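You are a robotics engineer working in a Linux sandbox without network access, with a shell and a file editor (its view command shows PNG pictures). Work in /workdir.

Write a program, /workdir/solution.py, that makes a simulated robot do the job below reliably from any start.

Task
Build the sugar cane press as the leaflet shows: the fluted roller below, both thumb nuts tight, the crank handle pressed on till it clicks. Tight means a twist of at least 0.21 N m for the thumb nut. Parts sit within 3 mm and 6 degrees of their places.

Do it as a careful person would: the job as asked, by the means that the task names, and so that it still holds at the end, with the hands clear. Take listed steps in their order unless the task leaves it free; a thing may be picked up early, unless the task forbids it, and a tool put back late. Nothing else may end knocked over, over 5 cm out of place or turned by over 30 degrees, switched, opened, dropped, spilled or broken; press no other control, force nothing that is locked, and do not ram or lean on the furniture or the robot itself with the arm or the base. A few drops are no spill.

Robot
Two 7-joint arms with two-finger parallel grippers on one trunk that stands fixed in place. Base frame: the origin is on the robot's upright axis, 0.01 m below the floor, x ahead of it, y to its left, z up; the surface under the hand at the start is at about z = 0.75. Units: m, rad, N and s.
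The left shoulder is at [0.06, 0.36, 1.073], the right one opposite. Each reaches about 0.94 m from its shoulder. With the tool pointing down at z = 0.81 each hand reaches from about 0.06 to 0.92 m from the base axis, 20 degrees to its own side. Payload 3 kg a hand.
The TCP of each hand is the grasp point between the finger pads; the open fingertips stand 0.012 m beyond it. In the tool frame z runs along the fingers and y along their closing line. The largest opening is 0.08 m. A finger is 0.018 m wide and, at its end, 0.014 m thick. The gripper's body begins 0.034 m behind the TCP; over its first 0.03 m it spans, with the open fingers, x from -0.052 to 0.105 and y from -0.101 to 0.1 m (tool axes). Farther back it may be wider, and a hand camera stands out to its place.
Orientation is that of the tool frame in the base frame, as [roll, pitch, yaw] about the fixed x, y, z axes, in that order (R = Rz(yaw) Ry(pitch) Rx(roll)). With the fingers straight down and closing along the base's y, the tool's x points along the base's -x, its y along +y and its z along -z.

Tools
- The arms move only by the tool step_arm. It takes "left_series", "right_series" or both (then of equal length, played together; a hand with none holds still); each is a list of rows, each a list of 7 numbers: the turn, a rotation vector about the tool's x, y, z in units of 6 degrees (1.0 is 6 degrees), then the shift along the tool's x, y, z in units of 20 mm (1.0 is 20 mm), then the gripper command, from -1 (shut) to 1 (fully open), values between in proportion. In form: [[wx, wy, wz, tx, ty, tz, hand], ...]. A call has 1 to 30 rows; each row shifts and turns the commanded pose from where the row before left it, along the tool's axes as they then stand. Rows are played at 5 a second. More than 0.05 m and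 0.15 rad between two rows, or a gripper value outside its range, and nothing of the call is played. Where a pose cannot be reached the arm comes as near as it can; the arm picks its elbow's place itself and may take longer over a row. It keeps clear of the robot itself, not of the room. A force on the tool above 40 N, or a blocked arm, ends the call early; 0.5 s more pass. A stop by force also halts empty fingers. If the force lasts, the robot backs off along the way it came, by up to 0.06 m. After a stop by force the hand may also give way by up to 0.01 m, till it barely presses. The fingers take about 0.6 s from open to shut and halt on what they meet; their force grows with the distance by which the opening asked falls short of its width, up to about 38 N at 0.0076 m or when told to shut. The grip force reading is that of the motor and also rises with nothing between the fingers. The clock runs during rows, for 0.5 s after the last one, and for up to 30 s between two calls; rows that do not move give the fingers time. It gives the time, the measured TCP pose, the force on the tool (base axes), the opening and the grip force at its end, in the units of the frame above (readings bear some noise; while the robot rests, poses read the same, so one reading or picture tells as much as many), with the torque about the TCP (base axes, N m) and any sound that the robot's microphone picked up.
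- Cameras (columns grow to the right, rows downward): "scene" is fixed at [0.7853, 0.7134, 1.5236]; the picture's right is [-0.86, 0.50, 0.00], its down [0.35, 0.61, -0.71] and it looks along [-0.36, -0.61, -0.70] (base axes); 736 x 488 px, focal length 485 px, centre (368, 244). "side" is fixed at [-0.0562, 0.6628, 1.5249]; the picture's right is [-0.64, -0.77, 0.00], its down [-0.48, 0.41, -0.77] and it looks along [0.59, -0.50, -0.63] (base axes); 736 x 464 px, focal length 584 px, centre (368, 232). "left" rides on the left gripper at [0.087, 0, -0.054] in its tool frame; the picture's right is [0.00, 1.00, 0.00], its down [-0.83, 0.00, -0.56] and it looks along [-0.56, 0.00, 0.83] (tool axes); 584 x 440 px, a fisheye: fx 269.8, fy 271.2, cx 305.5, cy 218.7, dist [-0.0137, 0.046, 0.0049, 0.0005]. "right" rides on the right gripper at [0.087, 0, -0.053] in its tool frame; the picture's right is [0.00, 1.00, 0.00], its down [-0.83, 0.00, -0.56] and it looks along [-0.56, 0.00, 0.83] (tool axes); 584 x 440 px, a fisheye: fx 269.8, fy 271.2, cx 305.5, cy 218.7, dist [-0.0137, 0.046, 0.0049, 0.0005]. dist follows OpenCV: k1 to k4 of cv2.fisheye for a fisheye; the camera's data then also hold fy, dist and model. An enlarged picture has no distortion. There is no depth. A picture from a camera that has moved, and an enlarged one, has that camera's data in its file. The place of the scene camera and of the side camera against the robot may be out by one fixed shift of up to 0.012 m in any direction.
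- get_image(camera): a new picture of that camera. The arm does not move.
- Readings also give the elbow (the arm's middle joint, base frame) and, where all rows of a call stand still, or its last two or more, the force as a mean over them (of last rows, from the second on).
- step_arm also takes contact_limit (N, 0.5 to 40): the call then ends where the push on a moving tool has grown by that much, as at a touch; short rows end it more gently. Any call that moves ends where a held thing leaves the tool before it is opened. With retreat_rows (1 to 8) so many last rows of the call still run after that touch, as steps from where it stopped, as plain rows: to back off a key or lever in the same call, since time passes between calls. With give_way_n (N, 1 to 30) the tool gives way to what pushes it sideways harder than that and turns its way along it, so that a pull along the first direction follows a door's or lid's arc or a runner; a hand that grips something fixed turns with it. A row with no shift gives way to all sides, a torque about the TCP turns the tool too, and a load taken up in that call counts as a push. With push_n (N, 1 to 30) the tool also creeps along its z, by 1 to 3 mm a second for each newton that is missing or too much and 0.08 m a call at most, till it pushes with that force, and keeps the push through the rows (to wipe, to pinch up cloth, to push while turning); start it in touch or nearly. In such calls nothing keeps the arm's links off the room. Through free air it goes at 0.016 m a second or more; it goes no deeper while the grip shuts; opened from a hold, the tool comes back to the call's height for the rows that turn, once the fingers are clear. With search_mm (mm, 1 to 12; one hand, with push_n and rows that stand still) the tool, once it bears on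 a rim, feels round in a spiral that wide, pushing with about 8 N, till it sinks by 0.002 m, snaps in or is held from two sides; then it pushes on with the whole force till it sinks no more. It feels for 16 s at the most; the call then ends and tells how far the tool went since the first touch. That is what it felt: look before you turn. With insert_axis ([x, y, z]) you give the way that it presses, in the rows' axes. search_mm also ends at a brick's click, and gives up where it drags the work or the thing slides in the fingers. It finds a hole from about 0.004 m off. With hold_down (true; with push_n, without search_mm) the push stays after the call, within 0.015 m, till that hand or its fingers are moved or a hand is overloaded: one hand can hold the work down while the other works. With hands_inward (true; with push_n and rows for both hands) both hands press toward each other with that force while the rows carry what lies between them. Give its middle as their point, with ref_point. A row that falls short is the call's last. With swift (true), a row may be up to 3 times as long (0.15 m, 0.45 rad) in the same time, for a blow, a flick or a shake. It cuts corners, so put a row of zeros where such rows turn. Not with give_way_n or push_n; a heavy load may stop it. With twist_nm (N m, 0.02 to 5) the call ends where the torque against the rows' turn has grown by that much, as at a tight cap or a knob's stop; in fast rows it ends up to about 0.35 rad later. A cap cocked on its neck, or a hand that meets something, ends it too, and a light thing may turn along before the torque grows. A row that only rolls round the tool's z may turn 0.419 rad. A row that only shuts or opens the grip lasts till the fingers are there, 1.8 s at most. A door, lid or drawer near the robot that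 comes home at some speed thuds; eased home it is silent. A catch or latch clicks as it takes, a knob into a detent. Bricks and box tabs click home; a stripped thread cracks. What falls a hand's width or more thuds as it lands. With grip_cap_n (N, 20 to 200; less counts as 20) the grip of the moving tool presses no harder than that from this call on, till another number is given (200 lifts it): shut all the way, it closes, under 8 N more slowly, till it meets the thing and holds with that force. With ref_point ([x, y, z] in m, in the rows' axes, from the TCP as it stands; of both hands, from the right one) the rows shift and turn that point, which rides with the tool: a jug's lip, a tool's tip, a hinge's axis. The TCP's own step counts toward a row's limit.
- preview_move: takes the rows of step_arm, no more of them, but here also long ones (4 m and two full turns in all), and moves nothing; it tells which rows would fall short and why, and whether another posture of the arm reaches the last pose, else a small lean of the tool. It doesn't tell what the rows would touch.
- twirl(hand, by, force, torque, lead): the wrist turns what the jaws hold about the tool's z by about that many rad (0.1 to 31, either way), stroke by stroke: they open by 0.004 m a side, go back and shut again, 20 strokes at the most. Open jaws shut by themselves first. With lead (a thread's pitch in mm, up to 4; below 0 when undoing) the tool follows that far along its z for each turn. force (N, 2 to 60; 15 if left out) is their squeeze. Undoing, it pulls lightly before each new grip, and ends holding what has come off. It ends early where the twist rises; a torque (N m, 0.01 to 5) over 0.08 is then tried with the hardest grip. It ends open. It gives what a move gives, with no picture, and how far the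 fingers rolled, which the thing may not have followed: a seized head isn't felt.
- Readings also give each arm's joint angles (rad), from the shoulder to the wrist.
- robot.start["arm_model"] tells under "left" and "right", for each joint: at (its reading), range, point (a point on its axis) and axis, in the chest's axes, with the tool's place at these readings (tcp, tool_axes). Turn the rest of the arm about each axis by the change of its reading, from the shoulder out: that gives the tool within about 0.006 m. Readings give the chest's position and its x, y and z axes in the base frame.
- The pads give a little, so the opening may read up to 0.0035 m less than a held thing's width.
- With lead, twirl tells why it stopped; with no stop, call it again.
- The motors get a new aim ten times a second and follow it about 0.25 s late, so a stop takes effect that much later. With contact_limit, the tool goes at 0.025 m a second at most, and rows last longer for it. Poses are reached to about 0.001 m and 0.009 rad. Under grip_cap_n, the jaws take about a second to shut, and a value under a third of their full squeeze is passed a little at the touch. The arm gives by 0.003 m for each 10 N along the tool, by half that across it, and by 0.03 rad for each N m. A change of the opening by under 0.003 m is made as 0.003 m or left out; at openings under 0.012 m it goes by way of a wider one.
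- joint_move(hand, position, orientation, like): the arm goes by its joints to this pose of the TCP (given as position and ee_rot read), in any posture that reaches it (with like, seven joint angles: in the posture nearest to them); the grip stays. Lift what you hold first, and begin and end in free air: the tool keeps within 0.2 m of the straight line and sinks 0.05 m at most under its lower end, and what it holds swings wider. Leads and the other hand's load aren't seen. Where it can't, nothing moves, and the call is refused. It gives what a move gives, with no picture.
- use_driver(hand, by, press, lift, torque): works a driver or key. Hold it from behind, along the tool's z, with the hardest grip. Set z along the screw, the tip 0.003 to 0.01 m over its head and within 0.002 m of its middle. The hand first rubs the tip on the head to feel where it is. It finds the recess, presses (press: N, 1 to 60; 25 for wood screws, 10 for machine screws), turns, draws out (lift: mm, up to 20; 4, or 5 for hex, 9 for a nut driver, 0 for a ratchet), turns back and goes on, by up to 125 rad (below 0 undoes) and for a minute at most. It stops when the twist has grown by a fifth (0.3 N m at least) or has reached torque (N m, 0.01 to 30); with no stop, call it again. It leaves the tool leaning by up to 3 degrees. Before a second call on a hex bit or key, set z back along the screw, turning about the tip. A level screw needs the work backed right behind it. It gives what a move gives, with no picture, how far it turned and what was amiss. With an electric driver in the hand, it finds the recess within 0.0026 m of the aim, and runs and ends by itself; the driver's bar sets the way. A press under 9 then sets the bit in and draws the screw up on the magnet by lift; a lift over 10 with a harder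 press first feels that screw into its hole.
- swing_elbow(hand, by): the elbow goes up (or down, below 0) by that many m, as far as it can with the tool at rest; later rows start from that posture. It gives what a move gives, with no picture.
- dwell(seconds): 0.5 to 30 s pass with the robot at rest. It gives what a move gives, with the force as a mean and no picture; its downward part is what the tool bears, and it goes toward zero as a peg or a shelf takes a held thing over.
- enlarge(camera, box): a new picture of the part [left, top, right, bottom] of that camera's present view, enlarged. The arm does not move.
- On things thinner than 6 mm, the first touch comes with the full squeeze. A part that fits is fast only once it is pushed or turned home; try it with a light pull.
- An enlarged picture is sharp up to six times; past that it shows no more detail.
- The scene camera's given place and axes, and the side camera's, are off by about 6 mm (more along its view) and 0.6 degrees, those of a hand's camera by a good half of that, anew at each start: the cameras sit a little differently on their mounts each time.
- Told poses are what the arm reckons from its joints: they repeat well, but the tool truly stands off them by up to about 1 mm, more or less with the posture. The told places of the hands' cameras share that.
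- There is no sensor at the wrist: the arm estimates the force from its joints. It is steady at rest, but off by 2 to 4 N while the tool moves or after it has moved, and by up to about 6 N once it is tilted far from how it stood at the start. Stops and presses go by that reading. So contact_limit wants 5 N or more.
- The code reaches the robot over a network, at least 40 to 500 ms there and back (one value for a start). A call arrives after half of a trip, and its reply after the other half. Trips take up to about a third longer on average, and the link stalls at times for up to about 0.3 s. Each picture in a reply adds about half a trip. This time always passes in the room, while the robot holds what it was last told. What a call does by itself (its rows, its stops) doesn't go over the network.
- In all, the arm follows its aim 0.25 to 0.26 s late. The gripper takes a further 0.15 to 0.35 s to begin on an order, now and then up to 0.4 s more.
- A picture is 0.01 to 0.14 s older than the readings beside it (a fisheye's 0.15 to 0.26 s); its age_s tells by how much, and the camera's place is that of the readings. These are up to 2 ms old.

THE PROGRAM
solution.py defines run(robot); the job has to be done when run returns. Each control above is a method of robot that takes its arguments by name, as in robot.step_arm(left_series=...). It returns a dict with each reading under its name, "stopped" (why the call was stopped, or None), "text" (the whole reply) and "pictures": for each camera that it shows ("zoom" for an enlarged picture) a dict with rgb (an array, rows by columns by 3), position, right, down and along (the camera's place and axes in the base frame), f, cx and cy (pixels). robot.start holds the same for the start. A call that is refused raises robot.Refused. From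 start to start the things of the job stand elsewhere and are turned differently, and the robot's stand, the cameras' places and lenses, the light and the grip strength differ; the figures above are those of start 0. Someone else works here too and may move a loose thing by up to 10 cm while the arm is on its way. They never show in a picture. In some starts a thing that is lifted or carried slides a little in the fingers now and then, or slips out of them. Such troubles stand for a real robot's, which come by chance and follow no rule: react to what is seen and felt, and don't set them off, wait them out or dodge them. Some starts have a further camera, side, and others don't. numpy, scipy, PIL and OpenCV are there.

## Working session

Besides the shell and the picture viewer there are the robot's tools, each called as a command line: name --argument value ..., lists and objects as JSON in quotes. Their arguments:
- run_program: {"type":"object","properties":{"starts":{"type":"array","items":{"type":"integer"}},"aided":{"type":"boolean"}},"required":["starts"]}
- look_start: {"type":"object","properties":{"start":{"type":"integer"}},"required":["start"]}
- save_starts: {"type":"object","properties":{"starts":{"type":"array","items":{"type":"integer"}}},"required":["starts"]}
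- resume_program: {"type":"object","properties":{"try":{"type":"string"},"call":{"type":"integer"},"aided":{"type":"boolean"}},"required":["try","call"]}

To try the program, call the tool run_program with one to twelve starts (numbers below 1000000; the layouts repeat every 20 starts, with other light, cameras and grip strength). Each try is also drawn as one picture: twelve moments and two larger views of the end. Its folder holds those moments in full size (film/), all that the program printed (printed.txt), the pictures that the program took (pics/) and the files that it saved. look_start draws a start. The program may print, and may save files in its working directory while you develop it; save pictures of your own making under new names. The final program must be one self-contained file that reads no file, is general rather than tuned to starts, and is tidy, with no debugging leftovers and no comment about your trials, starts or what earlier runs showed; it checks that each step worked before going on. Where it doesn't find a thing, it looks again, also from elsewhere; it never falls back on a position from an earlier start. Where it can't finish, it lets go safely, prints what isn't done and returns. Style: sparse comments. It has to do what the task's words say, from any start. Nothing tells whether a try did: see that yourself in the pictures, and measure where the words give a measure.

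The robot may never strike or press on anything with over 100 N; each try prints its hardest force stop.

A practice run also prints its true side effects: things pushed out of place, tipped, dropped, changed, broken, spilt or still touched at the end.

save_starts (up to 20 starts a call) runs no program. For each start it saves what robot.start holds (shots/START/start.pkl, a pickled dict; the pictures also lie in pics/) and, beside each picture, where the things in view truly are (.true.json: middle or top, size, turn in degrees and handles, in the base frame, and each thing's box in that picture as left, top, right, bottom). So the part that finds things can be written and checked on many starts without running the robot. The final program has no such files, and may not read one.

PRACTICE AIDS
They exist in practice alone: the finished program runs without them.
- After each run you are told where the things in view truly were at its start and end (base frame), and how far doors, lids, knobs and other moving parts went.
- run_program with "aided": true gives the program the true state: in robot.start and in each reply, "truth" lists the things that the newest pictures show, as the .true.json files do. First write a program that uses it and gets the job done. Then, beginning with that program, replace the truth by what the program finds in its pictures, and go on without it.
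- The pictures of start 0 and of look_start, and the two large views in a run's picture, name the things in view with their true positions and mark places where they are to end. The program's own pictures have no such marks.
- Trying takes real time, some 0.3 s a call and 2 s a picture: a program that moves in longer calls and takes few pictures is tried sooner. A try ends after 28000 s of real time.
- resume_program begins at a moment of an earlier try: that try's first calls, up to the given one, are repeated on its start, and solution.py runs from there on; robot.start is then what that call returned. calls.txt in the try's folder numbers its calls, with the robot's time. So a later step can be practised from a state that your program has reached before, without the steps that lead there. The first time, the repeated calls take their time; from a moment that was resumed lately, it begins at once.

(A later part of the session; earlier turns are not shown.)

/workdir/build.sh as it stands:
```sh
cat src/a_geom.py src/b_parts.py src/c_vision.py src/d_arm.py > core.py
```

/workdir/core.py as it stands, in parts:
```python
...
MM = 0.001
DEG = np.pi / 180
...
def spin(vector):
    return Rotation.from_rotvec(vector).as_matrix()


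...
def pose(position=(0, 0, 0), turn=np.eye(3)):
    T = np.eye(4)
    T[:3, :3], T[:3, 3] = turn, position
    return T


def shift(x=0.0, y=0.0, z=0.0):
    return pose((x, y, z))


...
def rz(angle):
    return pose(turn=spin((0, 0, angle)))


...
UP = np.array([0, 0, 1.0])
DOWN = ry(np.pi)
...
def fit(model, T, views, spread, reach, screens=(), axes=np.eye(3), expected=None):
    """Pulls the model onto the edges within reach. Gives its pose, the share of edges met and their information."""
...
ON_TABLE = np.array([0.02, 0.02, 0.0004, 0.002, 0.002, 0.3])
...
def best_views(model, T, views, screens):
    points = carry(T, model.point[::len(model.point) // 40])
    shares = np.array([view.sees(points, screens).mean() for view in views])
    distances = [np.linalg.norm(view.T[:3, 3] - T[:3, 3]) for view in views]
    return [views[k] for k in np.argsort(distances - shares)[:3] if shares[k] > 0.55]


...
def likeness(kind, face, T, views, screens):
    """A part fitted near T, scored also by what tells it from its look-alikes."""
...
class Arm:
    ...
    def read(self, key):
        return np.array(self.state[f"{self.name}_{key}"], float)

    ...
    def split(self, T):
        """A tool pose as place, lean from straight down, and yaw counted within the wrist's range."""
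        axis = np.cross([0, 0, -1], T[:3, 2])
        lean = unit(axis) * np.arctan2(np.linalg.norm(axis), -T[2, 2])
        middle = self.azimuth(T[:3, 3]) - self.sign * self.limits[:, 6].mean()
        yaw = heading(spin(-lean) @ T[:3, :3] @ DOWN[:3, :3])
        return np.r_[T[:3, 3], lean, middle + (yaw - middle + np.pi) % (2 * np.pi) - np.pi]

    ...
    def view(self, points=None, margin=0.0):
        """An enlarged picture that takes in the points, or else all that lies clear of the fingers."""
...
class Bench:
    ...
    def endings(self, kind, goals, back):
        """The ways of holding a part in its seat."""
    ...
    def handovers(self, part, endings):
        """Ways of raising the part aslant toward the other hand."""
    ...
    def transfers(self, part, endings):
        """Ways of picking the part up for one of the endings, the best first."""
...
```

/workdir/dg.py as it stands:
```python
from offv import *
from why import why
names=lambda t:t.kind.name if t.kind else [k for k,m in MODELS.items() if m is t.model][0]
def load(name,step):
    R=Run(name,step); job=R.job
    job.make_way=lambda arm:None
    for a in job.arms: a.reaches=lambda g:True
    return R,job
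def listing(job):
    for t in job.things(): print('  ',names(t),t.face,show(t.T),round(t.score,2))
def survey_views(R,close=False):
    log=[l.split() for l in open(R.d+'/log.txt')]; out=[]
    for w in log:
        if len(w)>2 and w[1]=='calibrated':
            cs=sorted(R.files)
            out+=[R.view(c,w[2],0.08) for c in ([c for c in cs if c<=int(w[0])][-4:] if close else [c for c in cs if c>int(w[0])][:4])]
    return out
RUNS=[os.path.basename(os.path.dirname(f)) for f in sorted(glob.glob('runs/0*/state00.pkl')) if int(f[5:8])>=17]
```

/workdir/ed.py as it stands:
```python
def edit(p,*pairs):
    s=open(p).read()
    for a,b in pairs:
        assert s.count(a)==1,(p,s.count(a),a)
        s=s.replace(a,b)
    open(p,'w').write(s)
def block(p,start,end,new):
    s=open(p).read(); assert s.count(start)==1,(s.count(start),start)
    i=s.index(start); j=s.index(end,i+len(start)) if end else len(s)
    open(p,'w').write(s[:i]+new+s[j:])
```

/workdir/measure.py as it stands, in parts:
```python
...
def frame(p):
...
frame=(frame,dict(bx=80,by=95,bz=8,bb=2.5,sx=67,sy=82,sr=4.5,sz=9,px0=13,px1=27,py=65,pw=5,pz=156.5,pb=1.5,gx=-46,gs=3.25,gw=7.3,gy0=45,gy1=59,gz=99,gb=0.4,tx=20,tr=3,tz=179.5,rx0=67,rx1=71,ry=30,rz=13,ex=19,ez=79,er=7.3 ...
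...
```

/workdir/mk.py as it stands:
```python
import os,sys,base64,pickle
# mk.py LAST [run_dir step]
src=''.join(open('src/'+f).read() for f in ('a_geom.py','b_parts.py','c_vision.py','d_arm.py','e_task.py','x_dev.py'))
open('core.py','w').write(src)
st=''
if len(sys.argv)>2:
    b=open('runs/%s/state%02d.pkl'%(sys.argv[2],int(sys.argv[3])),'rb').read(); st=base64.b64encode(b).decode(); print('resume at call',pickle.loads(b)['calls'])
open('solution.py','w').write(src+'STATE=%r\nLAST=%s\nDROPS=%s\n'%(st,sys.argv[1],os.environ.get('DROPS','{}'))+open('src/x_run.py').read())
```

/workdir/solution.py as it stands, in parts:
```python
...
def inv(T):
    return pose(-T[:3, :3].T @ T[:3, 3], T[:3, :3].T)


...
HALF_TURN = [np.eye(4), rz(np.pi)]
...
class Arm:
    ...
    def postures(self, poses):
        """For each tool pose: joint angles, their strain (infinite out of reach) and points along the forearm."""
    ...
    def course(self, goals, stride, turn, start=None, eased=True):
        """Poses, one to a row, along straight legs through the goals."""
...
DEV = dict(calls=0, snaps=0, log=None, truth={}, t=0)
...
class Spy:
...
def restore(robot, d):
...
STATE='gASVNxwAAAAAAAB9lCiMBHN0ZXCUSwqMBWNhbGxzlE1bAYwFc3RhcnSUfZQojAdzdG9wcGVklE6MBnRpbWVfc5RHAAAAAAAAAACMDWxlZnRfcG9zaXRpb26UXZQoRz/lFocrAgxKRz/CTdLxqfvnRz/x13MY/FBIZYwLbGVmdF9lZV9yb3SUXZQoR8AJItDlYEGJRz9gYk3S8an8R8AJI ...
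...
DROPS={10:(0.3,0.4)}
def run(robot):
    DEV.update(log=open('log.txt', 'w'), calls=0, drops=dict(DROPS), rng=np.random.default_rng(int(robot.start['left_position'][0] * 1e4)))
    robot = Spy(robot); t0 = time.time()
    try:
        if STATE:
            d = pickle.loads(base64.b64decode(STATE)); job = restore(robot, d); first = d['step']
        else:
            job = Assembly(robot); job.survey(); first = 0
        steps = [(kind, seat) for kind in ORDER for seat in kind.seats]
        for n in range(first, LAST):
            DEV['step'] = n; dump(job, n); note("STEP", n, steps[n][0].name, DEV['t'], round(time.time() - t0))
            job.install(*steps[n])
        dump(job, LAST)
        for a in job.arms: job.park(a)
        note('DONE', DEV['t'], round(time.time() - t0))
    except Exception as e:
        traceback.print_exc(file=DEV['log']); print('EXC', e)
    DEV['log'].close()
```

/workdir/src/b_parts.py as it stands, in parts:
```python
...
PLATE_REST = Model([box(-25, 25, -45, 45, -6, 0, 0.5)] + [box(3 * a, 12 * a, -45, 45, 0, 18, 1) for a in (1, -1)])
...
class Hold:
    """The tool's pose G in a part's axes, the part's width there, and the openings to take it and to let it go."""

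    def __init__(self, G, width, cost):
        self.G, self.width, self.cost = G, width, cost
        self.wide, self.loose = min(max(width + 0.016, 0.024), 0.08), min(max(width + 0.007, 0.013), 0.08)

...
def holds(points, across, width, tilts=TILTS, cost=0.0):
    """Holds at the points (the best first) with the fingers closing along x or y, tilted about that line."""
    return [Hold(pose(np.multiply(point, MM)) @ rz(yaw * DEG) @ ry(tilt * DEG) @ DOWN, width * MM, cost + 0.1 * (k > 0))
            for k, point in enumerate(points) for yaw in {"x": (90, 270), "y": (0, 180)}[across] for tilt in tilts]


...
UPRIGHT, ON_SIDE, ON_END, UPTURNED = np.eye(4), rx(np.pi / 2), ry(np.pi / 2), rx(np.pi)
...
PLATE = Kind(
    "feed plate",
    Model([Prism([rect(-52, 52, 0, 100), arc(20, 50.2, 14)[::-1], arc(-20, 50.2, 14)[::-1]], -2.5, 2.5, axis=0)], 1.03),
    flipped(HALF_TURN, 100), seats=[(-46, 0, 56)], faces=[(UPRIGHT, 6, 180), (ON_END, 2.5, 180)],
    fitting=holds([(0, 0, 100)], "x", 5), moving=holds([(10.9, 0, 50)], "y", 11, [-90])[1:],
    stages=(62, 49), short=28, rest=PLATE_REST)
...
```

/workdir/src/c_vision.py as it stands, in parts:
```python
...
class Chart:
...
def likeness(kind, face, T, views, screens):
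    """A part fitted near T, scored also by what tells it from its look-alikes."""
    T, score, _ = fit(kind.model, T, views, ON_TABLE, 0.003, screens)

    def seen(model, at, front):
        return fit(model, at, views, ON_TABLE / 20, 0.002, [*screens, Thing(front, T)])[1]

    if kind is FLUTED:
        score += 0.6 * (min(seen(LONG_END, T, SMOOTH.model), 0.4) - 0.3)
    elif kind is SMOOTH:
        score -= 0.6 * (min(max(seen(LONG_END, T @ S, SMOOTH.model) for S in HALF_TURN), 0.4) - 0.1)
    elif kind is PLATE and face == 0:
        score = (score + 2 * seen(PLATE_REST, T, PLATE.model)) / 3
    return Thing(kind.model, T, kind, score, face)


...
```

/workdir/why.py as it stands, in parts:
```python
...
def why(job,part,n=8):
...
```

```bash
cd /workdir && cat > t10.py <<'E'
from dg import *
out=[]
for name in RUNS:
    if '107' in name: continue
    R,job=load(name,0); V=survey_views(R)
    for p in job.loose:
        if p.kind is PLATE:
            near=best_views(p.model,p.T,V,job.fixed[:2])
            T,own,_=fit(p.model,p.T,near,ON_TABLE,0.003,job.fixed[:2])
            out.append('%s %.2f/%.2f'%(name[9:],own,likeness(PLATE,0,p.T,near,job.fixed[:2]).score))
print(out)
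R,job=load('024_start110',10); p=[p for p in job.loose if p.kind is PLATE][0]
S=shift(0.495,0.157,job.table)@rz(11*DEG)
calls=open(R.d+'/calls.txt').read().split('\n')
for c in sorted(R.files):
    if 363<c<460:
        hand='left' if 'left' in [l for l in calls if l.split() and l.split()[0]==str(c)][0] else 'right'
        v=R.view(c,hand,0.08)
        f=lambda T:round(fit(p.model,T,[v],ON_TABLE,0.003,job.fixed[:2])[1],2) if best_views(p.model,T,[v],job.fixed[:2]) else None
        print(c,hand,f(p.T),f(S),end=' | ')
E
python3 t10.py; grep enlarge runs/024_start110/calls.txt | tail -2
```

```text
['1 0.84/0.83', '2 0.78/0.80', '3 0.85/0.79', '10 0.85/0.84', '11 0.70/0.79', '4 0.76/0.81', '5 0.79/0.84', '6 0.90/0.81', '7 0.72/0.77', '8 0.82/0.82', '9 0.77/0.85', '104 0.77/0.81', '105 0.77/0.77', '108 0.75/0.76', '112 0.83/0.84', '102 0.79/0.80', '106 0.92/0.85', '109 0.80/0.82', '110 0.77/0.85', '111 0.82/0.76', '113 0.80/0.81', '114 0.72/0.82', '115 0.74/0.74', '116 0.81/0.82', '118 0.80/0.82']
367 right None 0.33 | 370 right 0.26 0.68 | 375 right None 0.82 | 378 right None None | 381 right None None | 384 right None None | 388 right None 0.76 | 391 right 0.58 0.21 | 394 right 0.26 0.22 | 397 right 0.23 0.24 | 401 right None 0.82 | 404 right None None | 407 right None None | 410 right None None | 414 right 0.43 0.86 | 417 right 0.37 0.16 | 420 right 0.44 None | 423 right 0.17 None | 427 right None 0.94 | 430 right None None | 433 right None None | 436 right None None | 440 right None 0.65 | 443 right None 0.18 | 446 right 0.48 0.13 | 449 right 0.3 0.55 | 452 right 0.68 None | 455 right 0.09 None | 458 right 0.22 None | 842 1966.1 s enlarge
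845 1969.2 s enlarge
```

```bash
cd /workdir && python3 - <<'E'
from ed import *
edit('src/b_parts.py',('faces=[(UPRIGHT, 6, 180), (ON_END, 2.5, 180)]','faces=[(UPRIGHT, 6, 180), (ON_END, 2.5, 180), (UPRIGHT, 0, 180)]'))
edit('src/c_vision.py',('score = (score + 2 * seen(PLATE_REST, T, PLATE.model)) / 3','score = min(score + 0.1, (score + 2 * seen(PLATE_REST, T, PLATE.model)) / 3)'))
E
python3 mk.py 11 021_start110 10; sed -n 360,365p runs/022_start110/calls.txt
```

```text
resume at call 347
360 1170.2 s step_arm
361 1170.7 s preview_move
362 1174.7 s step_arm
363 1176.4 s step_arm
364 1178.6 s step_arm
365 1179.0 s preview_move
```

resume_program --try "022_start110" --call 363

```text
start 110: the program ran to its end; ended at 1647 s after 258 calls; force stops 0; side effects: none; picture: runs/025_start110/film.png
truly, at the start (base frame, m): juice pan middle [0.374, 0.048, 0.752], turned 7.0 degrees; fluted roller middle [0.617, -0.404, 0.769], turned -148.0 degrees; smooth roller middle [0.672, -0.339, 0.769], turned -145.0 degrees; tall block middle [0.385, -0.192, 0.764], turned -149.0 degrees; short block middle [0.565, 0.168, 0.75], turned 139.0 degrees; tall block middle [0.48, 0.13, 0.764], turned -159.0 degrees; short block middle [0.428, -0.055, 0.75], turned -76.0 degrees; top bridge middle [0.435, 0.268, 0.751], turned 15.0 degrees; feed plate middle [0.574, 0.302, 0.794], turned -78.0 degrees; thumb nut middle [0.503, 0.048, 0.748], turned 1.0 degrees; thumb nut middle [0.399, -0.31, 0.748], turned 87.0 degrees; crank handle middle [0.427, -0.43, 0.75], turned 33.0 degrees; cane press leaflet middle [0.798, 0.06, 0.87], turned -85.0 degrees; roller rest middle [0.639, -0.365, 0.744], turned -52.0 degrees; plate rest middle [0.574, 0.302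, 0.75], turned -78.0 degrees
truly, at the end (base frame, m): juice pan middle [0.57, -0.084, 0.76], turned 95.0 degrees; fluted roller middle [0.57, -0.101, 0.817], turned 5.0 degrees; smooth roller middle [0.569, -0.084, 0.87], turned 4.0 degrees; tall block middle [0.564, -0.019, 0.844], turned 94.0 degrees; short block middle [0.564, -0.019, 0.883], turned 95.0 degrees; tall block middle [0.574, -0.149, 0.844], turned 94.0 degrees; short block middle [0.574, -0.149, 0.883], turned -86.0 degrees; top bridge middle [0.569, -0.085, 0.908], turned -85.0 degrees; feed plate middle [0.444, 0.145, 0.74], turned -83.0 degrees; thumb nut middle [0.584, -0.018, 0.913], turned 106.0 degrees; thumb nut middle [0.554, -0.15, 0.913], turned -170.0 degrees; crank handle middle [0.427, -0.43, 0.75], turned 33.0 degrees; plate rest middle [0.574, 0.302, 0.75], turned -78.0 degrees; cane press leaflet middle [0.798, 0.06, 0.87], turned -85.0 degrees; palm knob middle [0.404, 0.595, 0.755], turned -85.0 degrees; catch pan middle [0.51, 0.688, 0.752], turned -73.0 degrees
Trying again: the feed plate isn't where it was seen.
Trying again: the feed plate can't be taken as it seems to lie.
Trying again: the feed plate can't be taken as it seems to lie.
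Trying again: the feed plate can't be taken as it seems to lie.
Trying again: the feed plate can't be taken as it seems to lie.
Trying again: the feed plate can't be taken as it seems to lie.
Trying again: the feed plate can't be taken as it seems to lie.
EXC no feed plate is in sight
```

```bash
cd /workdir && cut -c1-220 runs/025_start110/log.txt | head -14; cat > t11.py <<'E'
from dg import *
R,job=load('021_start110',10); p=[p for p in job.loose if p.kind is PLATE][0]
for z in (740.3,740.8):
  p.T=pose(np.array([394.5,138.5,z])*MM,spin(np.array([-5.6,89.9,5.4])*DEG)); p.face=1
  en=job.endings(PLATE,[job.frame.T@PLATE.seats[0]],0.06*UP); H=job.handovers(p,en)
  print(job.table,len(en),[(h.arm.name,h.cost) for h in H],[(t.arm.name,t.cost) for t in job.transfers(p,H)])
  why(job,p)
E
python3 t11.py
```

```text
 348 STEP 10 feed plate 1177.7 1
 348   plan left face None cost 0.72 width 0.005 [575. 302. 844.  -0.   0.   0. -78.] [524. -88. 894.  -0.  -0.  -0. -85.]
 351   sighted 0.12 [ 4.85  9.36 -0.03  0.    0.01  3.17]
 351 SETBACK the feed plate isn't where it was seen
 358   found feed plate 1 [395.9 138.1 740.5  -5.4  89.9   5.4] 0.79 1 
 358   found feed plate 0 [575.5 304.  744.3   0.   -0.3  12. ] 0.44 0 
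 364   found feed plate 1 [395.3 138.5 740.9  -5.5  89.8   5.5] 0.93 1 
 364 SETBACK the feed plate can't be taken as it seems to lie
 371   found feed plate 1 [395.5 138.4 740.8  -5.5  89.9   5.5] 0.85 1 
 377   found feed plate 1 [395.2 138.3 741.   -5.5  89.8   5.5] 0.85 1 
 377 SETBACK the feed plate can't be taken as it seems to lie
 384   found feed plate 1 [395.6 138.3 740.8  -5.4  89.8   5.5] 0.77 1 
 390   found feed plate 1 [395.  138.3 740.9  -5.5  89.8   5.5] 0.77 1 
 390 SETBACK the feed plate can't be taken as it seems to lie
0.7383508670401949 26 [('right', np.float64(0.7200000059604644)), ('left', np.float64(0.7200000059604644))] []
  any 2.8 table [0.0, 0.5] 0.011 [-0.0, 0.0, 0.0, 7.0] [11.0, 0.0, 50.0]
  any 2.8 table [0.0, 0.5] 0.011 [-0.0, 0.0, 0.0, 187.0] [11.0, 0.0, 50.0]
  ok  2.8 table [0.0, 0.5] 0.011 [-0.0, 0.0, 0.0, 7.0] [11.0, 0.0, 50.0]
  ok  2.8 table [0.0, 0.5] 0.011 [-0.0, 0.0, 0.0, 187.0] [11.0, 0.0, 50.0]
0.7383508670401949 26 [('right', np.float64(0.7200000059604644)), ('left', np.float64(0.7200000059604644))] []
  any 3.3 table [0.0, 0.5] 0.011 [-0.0, 0.0, 0.0, 7.0] [11.0, 0.0, 50.0]
  any 3.3 table [0.0, 0.5] 0.011 [-0.0, 0.0, 0.0, 187.0] [11.0, 0.0, 50.0]
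  ok  3.3 table [0.0, 0.5] 0.011 [-0.0, 0.0, 0.0, 7.0] [11.0, 0.0, 50.0]
  ok  3.3 table [0.0, 0.5] 0.011 [-0.0, 0.0, 0.0, 187.0] [11.0, 0.0, 50.0]
```

```bash
cd /workdir && python3 - <<'E'
from ed import *
edit('src/b_parts.py',('moving=holds([(10.9, 0, 50)], "y", 11, [-90])[1:]','moving=[Hold(shift(10.9 * MM, 0, 0.05) @ ON_END @ DOWN, 11.5 * MM, 0, 0.014)]'),
('def __init__(self, G, width, cost):','def __init__(self, G, width, cost, spare=0.016):'),('max(width + 0.016, 0.024)','max(width + spare, 0.024)'))
E
python3 mk.py 11 021_start110 10; python3 t11.py | grep -v '^  '
```

```text
resume at call 347
0.7383508670401949 26 [('right', np.float64(0.7200000059604644)), ('left', np.float64(inf))] [('right', np.float64(1.2936176639192618)), ('right', np.float64(1.2936176639192665)), ('left', np.float64(inf)), ('left', np.float64(inf))]
0.7383508670401949 26 [('right', np.float64(0.7200000059604644)), ('left', np.float64(inf))] [('right', np.float64(1.2936176639192618)), ('right', np.float64(1.2936176639192665)), ('left', np.float64(inf)), ('left', np.float64(inf))]
```

resume_program --try "022_start110" --call 363

```text
start 110: the program ran to its end; ended at 1528 s after 167 calls; force stops 0; side effects: cp feed is still touched; cp bridge is still touched; picture: runs/026_start110/film.png
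truly, at the start (base frame, m): juice pan middle [0.374, 0.048, 0.752], turned 7.0 degrees; fluted roller middle [0.617, -0.404, 0.769], turned -148.0 degrees; smooth roller middle [0.672, -0.339, 0.769], turned -145.0 degrees; tall block middle [0.385, -0.192, 0.764], turned -149.0 degrees; short block middle [0.565, 0.168, 0.75], turned 139.0 degrees; tall block middle [0.48, 0.13, 0.764], turned -159.0 degrees; short block middle [0.428, -0.055, 0.75], turned -76.0 degrees; top bridge middle [0.435, 0.268, 0.751], turned 15.0 degrees; feed plate middle [0.574, 0.302, 0.794], turned -78.0 degrees; thumb nut middle [0.503, 0.048, 0.748], turned 1.0 degrees; thumb nut middle [0.399, -0.31, 0.748], turned 87.0 degrees; crank handle middle [0.427, -0.43, 0.75], turned 33.0 degrees; cane press leaflet middle [0.798, 0.06, 0.87], turned -85.0 degrees; roller rest middle [0.639, -0.365, 0.744], turned -52.0 degrees; plate rest middle [0.574, 0.302, 0.75], turned -78.0 degrees
truly, at the end (base frame, m): juice pan middle [0.57, -0.084, 0.76], turned 95.0 degrees; fluted roller middle [0.57, -0.101, 0.817], turned 5.0 degrees; smooth roller middle [0.569, -0.084, 0.87], turned 4.0 degrees; tall block middle [0.564, -0.019, 0.844], turned 94.0 degrees; top bridge middle [0.569, -0.085, 0.908], turned -85.0 degrees; feed plate middle [0.534, 0.176, 0.789], turned -27.0 degrees; thumb nut middle [0.584, -0.018, 0.913], turned 106.0 degrees; thumb nut middle [0.554, -0.15, 0.913], turned -170.0 degrees; crank handle middle [0.427, -0.43, 0.75], turned 33.0 degrees; plate rest middle [0.574, 0.302, 0.75], turned -78.0 degrees; cane press leaflet middle [0.798, 0.06, 0.87], turned -85.0 degrees; palm knob middle [0.404, 0.595, 0.755], turned -85.0 degrees
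Trying again: the feed plate isn't where it was seen.
Trying again: the left hand didn't arrive (out of reach).
Trying again: the left hand didn't arrive (out of reach).
Trying again: the left hand didn't arrive (out of reach).
Trying again: the right hand didn't arrive (stopped in row 4 (right hand): the held thing left the tool; the commanded pose is now the measured one).
Trying again: the right hand didn't arrive (stopped in row 4 (right hand): the held thing left the tool; the commanded pose is now the measured one).
Trying again: the right hand didn't arrive (stopped in row 20 (right hand): the arm was blocked (hand on something outside); the commanded pose is now the measured one).
EXC a hand isn't free
```

```bash
cd /workdir && cut -c1-260 runs/026_start110/log.txt | sed -n 7,70p
```

```text
 364   plan right face None cost 1.29 width 0.0115 [445. 145. 752.  -0.  -0.  -0. 187.] [520. 185. 938.  45.  -0.   0.  90.]
 370   sighted 0.99 [-1.01  0.5  -0.97 -0.04 -0.04  0.02]
 372   sighted 0.92 [-0.01  0.17  0.15 -0.02 -0.07 -0.01]
 376   gripped [ 0.05 -0.27 -0.25 -0.03  0.15  0.13] width 11.2 32.9
 377   carry 24 [29, 35, 43, 50, 56, 60, 60, 59]
 379   in hand 0.89 [ 0.12 -0.28 -0.64  0.06 -0.18 -0.21]  0.89 [ 0.12 -0.28 -0.64  0.06 -0.18 -0.21]
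 380 SETBACK the left hand didn't arrive (out of reach)
 381   carry 24 [59, 59, 59, 57, 52, 45, 37, 30]
 383   in hand 0.97 [-0.31  0.7   0.53 -0.12 -0.04 -0.05]  0.97 [-0.31  0.7   0.53 -0.12 -0.04 -0.05]
 389   put down [ 0.44  0.51 -0.34  0.02 -0.06  0.14]
 392   plan right face None cost 1.29 width 0.0115 [444. 145. 751.  -0.  -0.  -0.   7.] [520. 185. 938.  45.  -0.   0.  90.]
 397   sighted 0.98 [ 0.25 -0.66  0.31 -0.03  0.02  0.23]
 399   sighted 0.49 [ 1.43  0.13 -0.13  0.02  0.05 -0.04]
 403   gripped [ 0.16  1.18 -0.65  0.33 -0.28 -0.02] width 11.2 32.6
 404   carry 22 [29, 36, 45, 52, 57, 59, 59, 199]
 406   in hand 0.67 [-1.28  0.16  1.61 -0.15  0.91 -0.24] SLID 0.87 [ 1.4   0.07  0.42 -0.03  0.07 -0.13]
 407 SETBACK the left hand didn't arrive (out of reach)
 408   carry 22 [60, 60, 60, 57, 50, 42, 34, 32]
 410   in hand 0.95 [ 0.03 -0.04 -0.42 -0.01 -0.12  0.01]  0.95 [ 0.03 -0.04 -0.42 -0.01 -0.12  0.01]
 414   put down [ 0.1   1.17 -0.1  -0.08  0.06  0.24]
 416   plan right face None cost 1.29 width 0.0115 [445. 145. 751.  -0.  -0.  -0. 187.] [520. 185. 938.  45.  -0.   0.  90.]
 422   sighted 0.98 [ 0.06  1.1  -0.31  0.02 -0.01  0.25]
 424   sighted 0.48 [-1.59 -0.02  0.11 -0.   -0.04  0.02]
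 428   gripped [-0.34  0.3  -0.26 -0.02 -0.04  0.03] width 11.2 33.4
 429   carry 24 [29, 35, 43, 50, 56, 60, 60, 60]
 431   in hand 0.89 [ 1.46  0.07 -0.54  0.07 -0.24 -0.16]  0.89 [ 1.46  0.07 -0.54  0.07 -0.23 -0.16]
 432 SETBACK the left hand didn't arrive (out of reach)
 433   carry 24 [60, 61, 61, 58, 53, 45, 37, 30]
 435   in hand 0.95 [ 0.1   0.13  0.25 -0.11 -0.01 -0.03]  0.95 [ 0.1   0.13  0.25 -0.11 -0.01 -0.03]
 438   put down [ 0.63  0.69  0.2  -0.04  0.01 -0.21]
 441   plan right face None cost 1.29 width 0.0115 [444. 146. 751.  -0.  -0.  -0.   7.] [520. 185. 938.  45.  -0.   0.  90.]
 446   sighted 0.95 [ 0.32  0.11  0.29 -0.02  0.01 -0.21]
 448   sighted 0.98 [ 0.14  0.1  -0.19 -0.02  0.05 -0.02]
 452   gripped [ 0.04 -0.16 -0.43 -0.06 -0.34 -0.06] width 11.2 32.6
 453   carry 22 [29, 37, 45, 52, 57, 59, 59, 199]
 454 STOP step_arm stopped in row 4 (right hand): the held thing left the tool; the commanded pose is now the measured one
 454 SETBACK the right hand didn't arrive (stopped in row 4 (right hand): the held thing left the tool; the commanded pose is now the measured one)
 463   found feed plate 1 [397.  138.9 740.6  -5.8  89.9   5.8] 0.97 1 
 469   found feed plate 1 [396.4 138.9 740.9  -5.8  89.8   5.8] 0.92 1 
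 469   plan right face None cost 1.29 width 0.0115 [446. 145. 752.   0.  -0.   0. 187.] [520. 185. 938.  45.  -0.   0.  90.]
 475   sighted 0.98 [-0.71  0.8  -0.7  -0.05 -0.06  0.01]
 477   sighted 0.96 [-0.3   0.07  0.03 -0.01 -0.04 -0.01]
 481   gripped [ 0.11  0.5   0.45  0.01  0.26 -0.34] width 11.2 33.2
 482   carry 24 [29, 35, 43, 51, 57, 60, 60, 60]
 483 STOP step_arm stopped in row 4 (right hand): the held thing left the tool; the commanded pose is now the measured one
 483 SETBACK the right hand didn't arrive (stopped in row 4 (right hand): the held thing left the tool; the commanded pose is now the measured one)
 492   found feed plate 1 [399.  142.2 740.7  -5.1  89.9   5.1] 0.96 1 
 498   found feed plate 1 [398.7 142.1 740.5  -5.1  89.8   5.1] 0.92 1 
 498   plan right face None cost 1.29 width 0.0115 [448. 148. 751.   0.  -0.   0.   7.] [520. 185. 938.  45.  -0.   0.  90.]
 504   sighted 0.98 [-0.57  0.47 -0.12 -0.05  0.01  0.02]
 506   sighted 0.97 [-0.44  0.08 -0.16 -0.01  0.   -0.01]
 510   gripped [-0.74  0.08 -0.54  0.27 -0.04 -0.26] width 11.2 33.4
 511   carry 22 [29, 36, 45, 52, 57, 59, 59, 199]
 512 STOP step_arm stopped in row 20 (right hand): the arm was blocked (hand on something outside); the commanded pose is now the measured one
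 512 SETBACK the right hand didn't arrive (stopped in row 20 (right hand): the arm was blocked (hand on something outside); the commanded pose is now the measured one)
 513   carry 20 [59, 59, 56, 51, 44, 36, 29]
 514 STOP step_arm stopped in row 8 (right hand): the arm was blocked; the commanded pose is now the measured one
 514 SETBACK a hand isn't free
Traceback (most recent call last):
  File "solution.py", line 1829, in run
    job.install(*steps[n])
    ~~~~~~~~~~~^^^^^^^^^^^
  File "solution.py", line 1743, in install
    part = self.persist(self.place, kind, seat)
```

View /workdir/runs/026_start110/film.png

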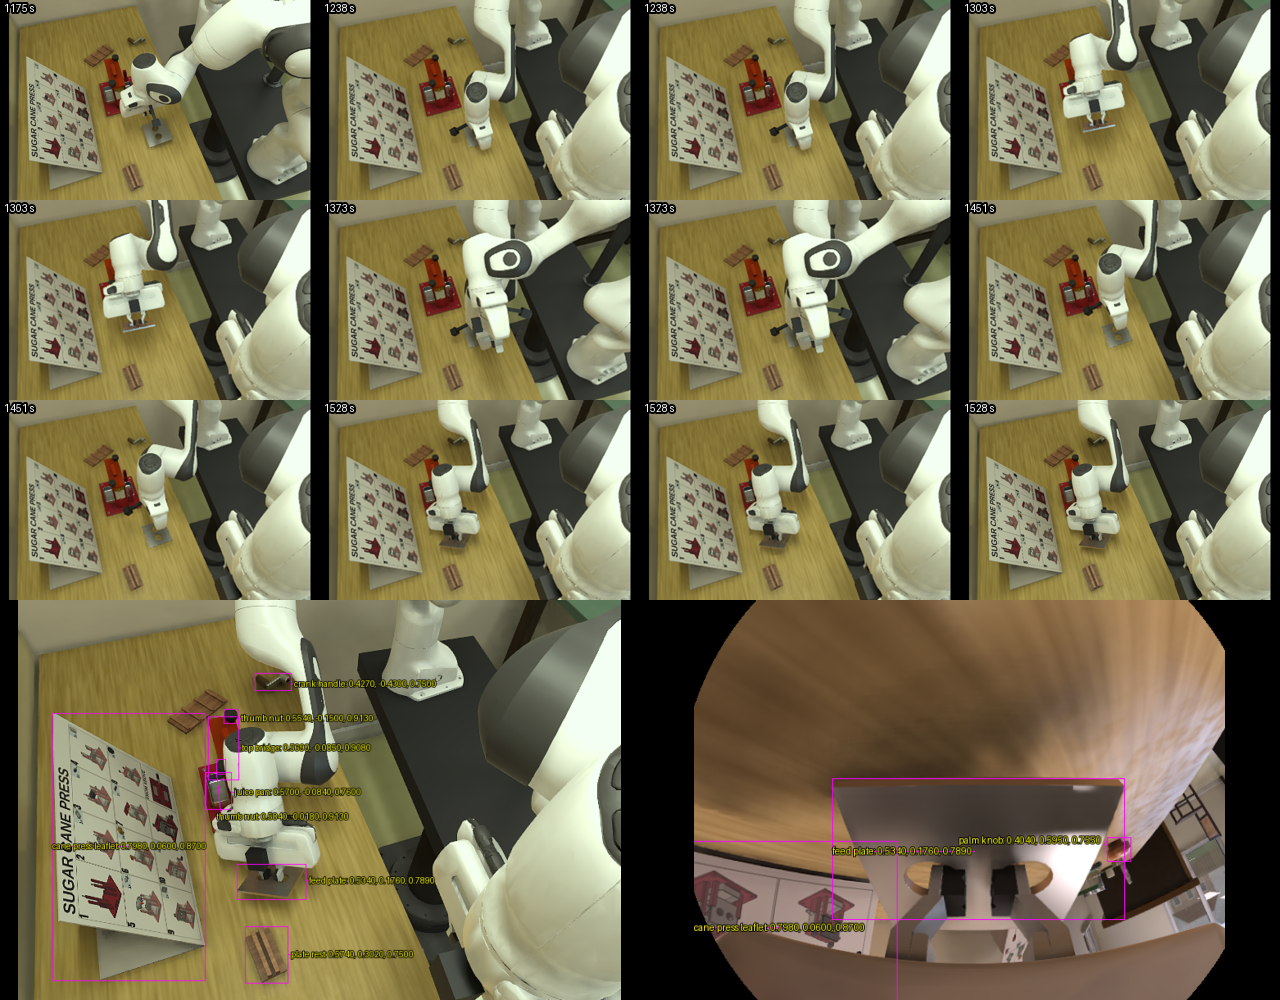

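```bash
cd /workdir && python3 - <<'E'
s=open('solution.py').read()
s=s[:s.index('def run(robot):')]+'''
def run(robot):
    DEV.update(log=open('log.txt', 'w'), calls=0)
    robot = Spy(robot); job = restore(robot, pickle.loads(base64.b64decode(STATE)))
    R, L = job.arms
    print(R.split(R.T), L.split(L.T))
    P = R.T @ inv(PLATE.moving[0].G)
    for S in HALF_TURN:
        G = P @ S @ PLATE.fitting[0].G
        print(L.split(G), L.postures([G])[:2])
        for back in (0.2, 0.12, 0.08, 0.04, 0.0):
            rows = L.rows(L.course([G @ shift(z=-0.2), G @ shift(z=-back)], 0.3, 1.3, eased=False))
            print(back, robot.preview_move(left_series=rows)['text'][:420].replace('\\n', ' | '))
'''
open('solution.py','w').write(s)
E
```

```text
(no output)
```

resume_program --try "026_start110" --call 378

```text
start 110: the program ran to its end; ended at 1208 s after 11 calls; force stops 0; side effects: none; picture: runs/027_start110/film.png
truly, at the start (base frame, m): juice pan middle [0.374, 0.048, 0.752], turned 7.0 degrees; fluted roller middle [0.617, -0.404, 0.769], turned -148.0 degrees; smooth roller middle [0.672, -0.339, 0.769], turned -145.0 degrees; tall block middle [0.385, -0.192, 0.764], turned -149.0 degrees; short block middle [0.565, 0.168, 0.75], turned 139.0 degrees; tall block middle [0.48, 0.13, 0.764], turned -159.0 degrees; short block middle [0.428, -0.055, 0.75], turned -76.0 degrees; top bridge middle [0.435, 0.268, 0.751], turned 15.0 degrees; feed plate middle [0.574, 0.302, 0.794], turned -78.0 degrees; thumb nut middle [0.503, 0.048, 0.748], turned 1.0 degrees; thumb nut middle [0.399, -0.31, 0.748], turned 87.0 degrees; crank handle middle [0.427, -0.43, 0.75], turned 33.0 degrees; cane press leaflet middle [0.798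, 0.06, 0.87], turned -85.0 degrees; roller rest middle [0.639, -0.365, 0.744], turned -52.0 degrees; plate rest middle [0.574, 0.302, 0.75], turned -78.0 degrees
truly, at the end (base frame, m): juice pan middle [0.57, -0.084, 0.76], turned 95.0 degrees; fluted roller middle [0.57, -0.101, 0.817], turned 5.0 degrees; smooth roller middle [0.569, -0.084, 0.87], turned 4.0 degrees; tall block middle [0.564, -0.019, 0.844], turned 94.0 degrees; tall block middle [0.574, -0.149, 0.844], turned 94.0 degrees; short block middle [0.574, -0.149, 0.883], turned -86.0 degrees; top bridge middle [0.569, -0.085, 0.908], turned -85.0 degrees; feed plate middle [0.444, 0.145, 0.74], turned -83.0 degrees; thumb nut middle [0.584, -0.018, 0.913], turned 106.0 degrees; thumb nut middle [0.554, -0.15, 0.913], turned -170.0 degrees; crank handle middle [0.427, -0.43, 0.75], turned 33.0 degrees; plate rest middle [0.574, 0.302, 0.75], turned -78.0 degrees; cane press leaflet middle [0.798, 0.06, 0.87], turned -85.0 degrees
[ 0.38 -0.42  1.21  0.    0.    0.   -0.  ] [ 0.49  0.1   0.93  0.24  0.24  0.   -0.77]
[ 0.33 -0.42  1.2  -0.   -1.57 -0.   -4.72] (array([[ 1.5 ,  0.98, -0.06,  0.73, -1.53,  1.46, -3.01]]), array([0.15]))
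0.2 left hand would fall short: row 4, 5, 6 (row 4: the arm would meet the other arm; short by 0.086 m and 0.524 rad; no clear posture reaches the last pose from here)
0.12 left hand would fall short: row 4, 5, 6 (row 4: the arm would meet the other arm; short by 0.086 m and 0.524 rad; no clear posture reaches the last pose from here)
0.08 left hand would fall short: row 4, 5, 6 (row 4: the arm would meet the other arm; short by 0.086 m and 0.524 rad; no clear posture reaches the last pose from here)
0.04 left hand would fall short: row 4, 5, 6 (row 4: the arm would meet the other arm; short by 0.086 m and 0.524 rad; no clear posture reaches the last pose from here; it does with the tool turned by [0.0, 0.367, -0.367] rad about the base axes)
0.0 left hand would fall short: row 4, 5, 6 (row 4: the arm would meet the other arm; short by 0.086 m and 0.524 rad; no clear posture reaches the last pose from here; it does with the tool turned by [0.0, 0.0, -0.524] rad about the base axes)
[ 0.33 -0.42  1.2  -0.   -1.57 -0.   -1.57] (array([[ 1.5 ,  0.98, -0.06,  0.73, -1.53,  1.46,  0.13]]), array([0.15]))
0.2 left hand would fall short: row 2, 3, 4 (row 2: the arm would meet the other arm; short by 0.053 m and 0.14 rad; no clear posture reaches the last pose from here)
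0.12 left hand would fall short: row 2, 3, 4 (row 2: the arm would meet the other arm; short by 0.053 m and 0.14 rad; no clear posture reaches the last pose from here)
0.08 left hand would fall short: row 2, 3, 4 (row 2: the arm would meet the other arm; short by 0.053 m and 0.14 rad; no clear posture reaches the last pose from here)
0.04 left hand would fall short: row 2, 3, 4 (row 2: the arm would meet the other arm; short by 0.053 m and 0.14 rad; no clear posture reaches the last pose from here; it does with the tool turned by [0.0, 0.367, -0.367] rad about the base axes)
0.0 left hand would fall short: row 2, 3, 4 (row 2: the arm would meet the other arm; short by 0.053 m and 0.14 rad; no clear posture reaches the last pose from here; it does with the tool turned by [0.0, 0.0, -0.524] rad about the base axes)
```

resume_program --try "026_start110" --call 394

```text
start 110: the program ran to its end; ended at 1248 s after 11 calls; force stops 0; side effects: none; picture: runs/028_start110/film.png
truly, at the start (base frame, m): juice pan middle [0.374, 0.048, 0.752], turned 7.0 degrees; fluted roller middle [0.617, -0.404, 0.769], turned -148.0 degrees; smooth roller middle [0.672, -0.339, 0.769], turned -145.0 degrees; tall block middle [0.385, -0.192, 0.764], turned -149.0 degrees; short block middle [0.565, 0.168, 0.75], turned 139.0 degrees; tall block middle [0.48, 0.13, 0.764], turned -159.0 degrees; short block middle [0.428, -0.055, 0.75], turned -76.0 degrees; top bridge middle [0.435, 0.268, 0.751], turned 15.0 degrees; feed plate middle [0.574, 0.302, 0.794], turned -78.0 degrees; thumb nut middle [0.503, 0.048, 0.748], turned 1.0 degrees; thumb nut middle [0.399, -0.31, 0.748], turned 87.0 degrees; crank handle middle [0.427, -0.43, 0.75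], turned 33.0 degrees; cane press leaflet middle [0.798, 0.06, 0.87], turned -85.0 degrees; roller rest middle [0.639, -0.365, 0.744], turned -52.0 degrees; plate rest middle [0.574, 0.302, 0.75], turned -78.0 degrees
truly, at the end (base frame, m): juice pan middle [0.57, -0.084, 0.76], turned 95.0 degrees; fluted roller middle [0.57, -0.101, 0.817], turned 5.0 degrees; smooth roller middle [0.569, -0.084, 0.87], turned 4.0 degrees; tall block middle [0.564, -0.019, 0.844], turned 94.0 degrees; short block middle [0.564, -0.019, 0.883], turned 95.0 degrees; tall block middle [0.574, -0.149, 0.844], turned 94.0 degrees; top bridge middle [0.569, -0.085, 0.908], turned -85.0 degrees; feed plate middle [0.52, 0.232, 0.744], turned -170.0 degrees; thumb nut middle [0.584, -0.018, 0.913], turned 106.0 degrees; thumb nut middle [0.554, -0.15, 0.913], turned -170.0 degrees; crank handle middle [0.427, -0.43, 0.75], turned 33.0 degrees; plate rest middle [0.574, 0.302, 0.75], turned -78.0 degrees; cane press leaflet middle [0.798, 0.06, 0.87], turned -85.0 degrees; palm knob middle [0.404, 0.595, 0.755], turned -85.0 degrees
[0.52 0.19 0.9  0.78 0.   0.   1.58] [0.38 0.52 1.21 0.   0.   0.   0.  ]
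[ 0.52  0.16  0.86  2.35  0.01  0.   -3.13] (array([[ 0.82,  1.31, -0.06,  1.38, -1.26,  2.55, -2.23]]), array([0.]))
0.2 left hand would fall short: row 2, 3, 4, 5, 6 (row 2: the arm would meet the other arm; short by 0.019 m and 0.105 rad; no clear posture reaches the last pose from here)
0.12 left hand would fall short: row 2, 3, 4, 5, 6 (row 2: the arm would meet the other arm; short by 0.019 m and 0.105 rad; no clear posture reaches the last pose from here; it does with the tool turned by [0.367, 0.262, -0.262] rad about the base axes)
0.08 left hand would fall short: row 2, 3, 4, 5, 6 (row 2: the arm would meet the other arm; short by 0.019 m and 0.105 rad; another posture of the arm reaches the last pose)
0.04 left hand would fall short: row 2, 3, 4, 5, 6 (row 2: the arm would meet the other arm; short by 0.019 m and 0.105 rad; another posture of the arm reaches the last pose)
0.0 left hand would fall short: row 2, 3, 4, 5, 6 (row 2: the arm would meet the other arm; short by 0.019 m and 0.105 rad; another posture of the arm reaches the last pose)
[0.52 0.16 0.86 2.35 0.01 0.   0.01] (array([[ 0.82,  1.31, -0.06,  1.38, -1.26,  2.55,  0.91]]), array([0.]))
0.2 left hand would fall short: row 2, 3, 4 (row 2: the arm would meet the other arm; short by 0.211 m and 0.681 rad; no clear posture reaches the last pose from here)
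0.12 left hand would fall short: row 2, 3, 4 (row 2: the arm would meet the other arm; short by 0.211 m and 0.681 rad; no clear posture reaches the last pose from here; it does with the tool turned by [0.367, 0.262, -0.262] rad about the base axes)
0.08 left hand would fall short: row 2, 3, 4 (row 2: the arm would meet the other arm; short by 0.211 m and 0.681 rad; another posture of the arm reaches the last pose)
0.04 left hand would fall short: row 2, 3, 4 (row 2: the arm would meet the other arm; short by 0.211 m and 0.681 rad; another posture of the arm reaches the last pose)
0.0 left hand would fall short: row 2, 3, 4 (row 2: the arm would meet the other arm; short by 0.211 m and 0.681 rad; another posture of the arm reaches the last pose)
```

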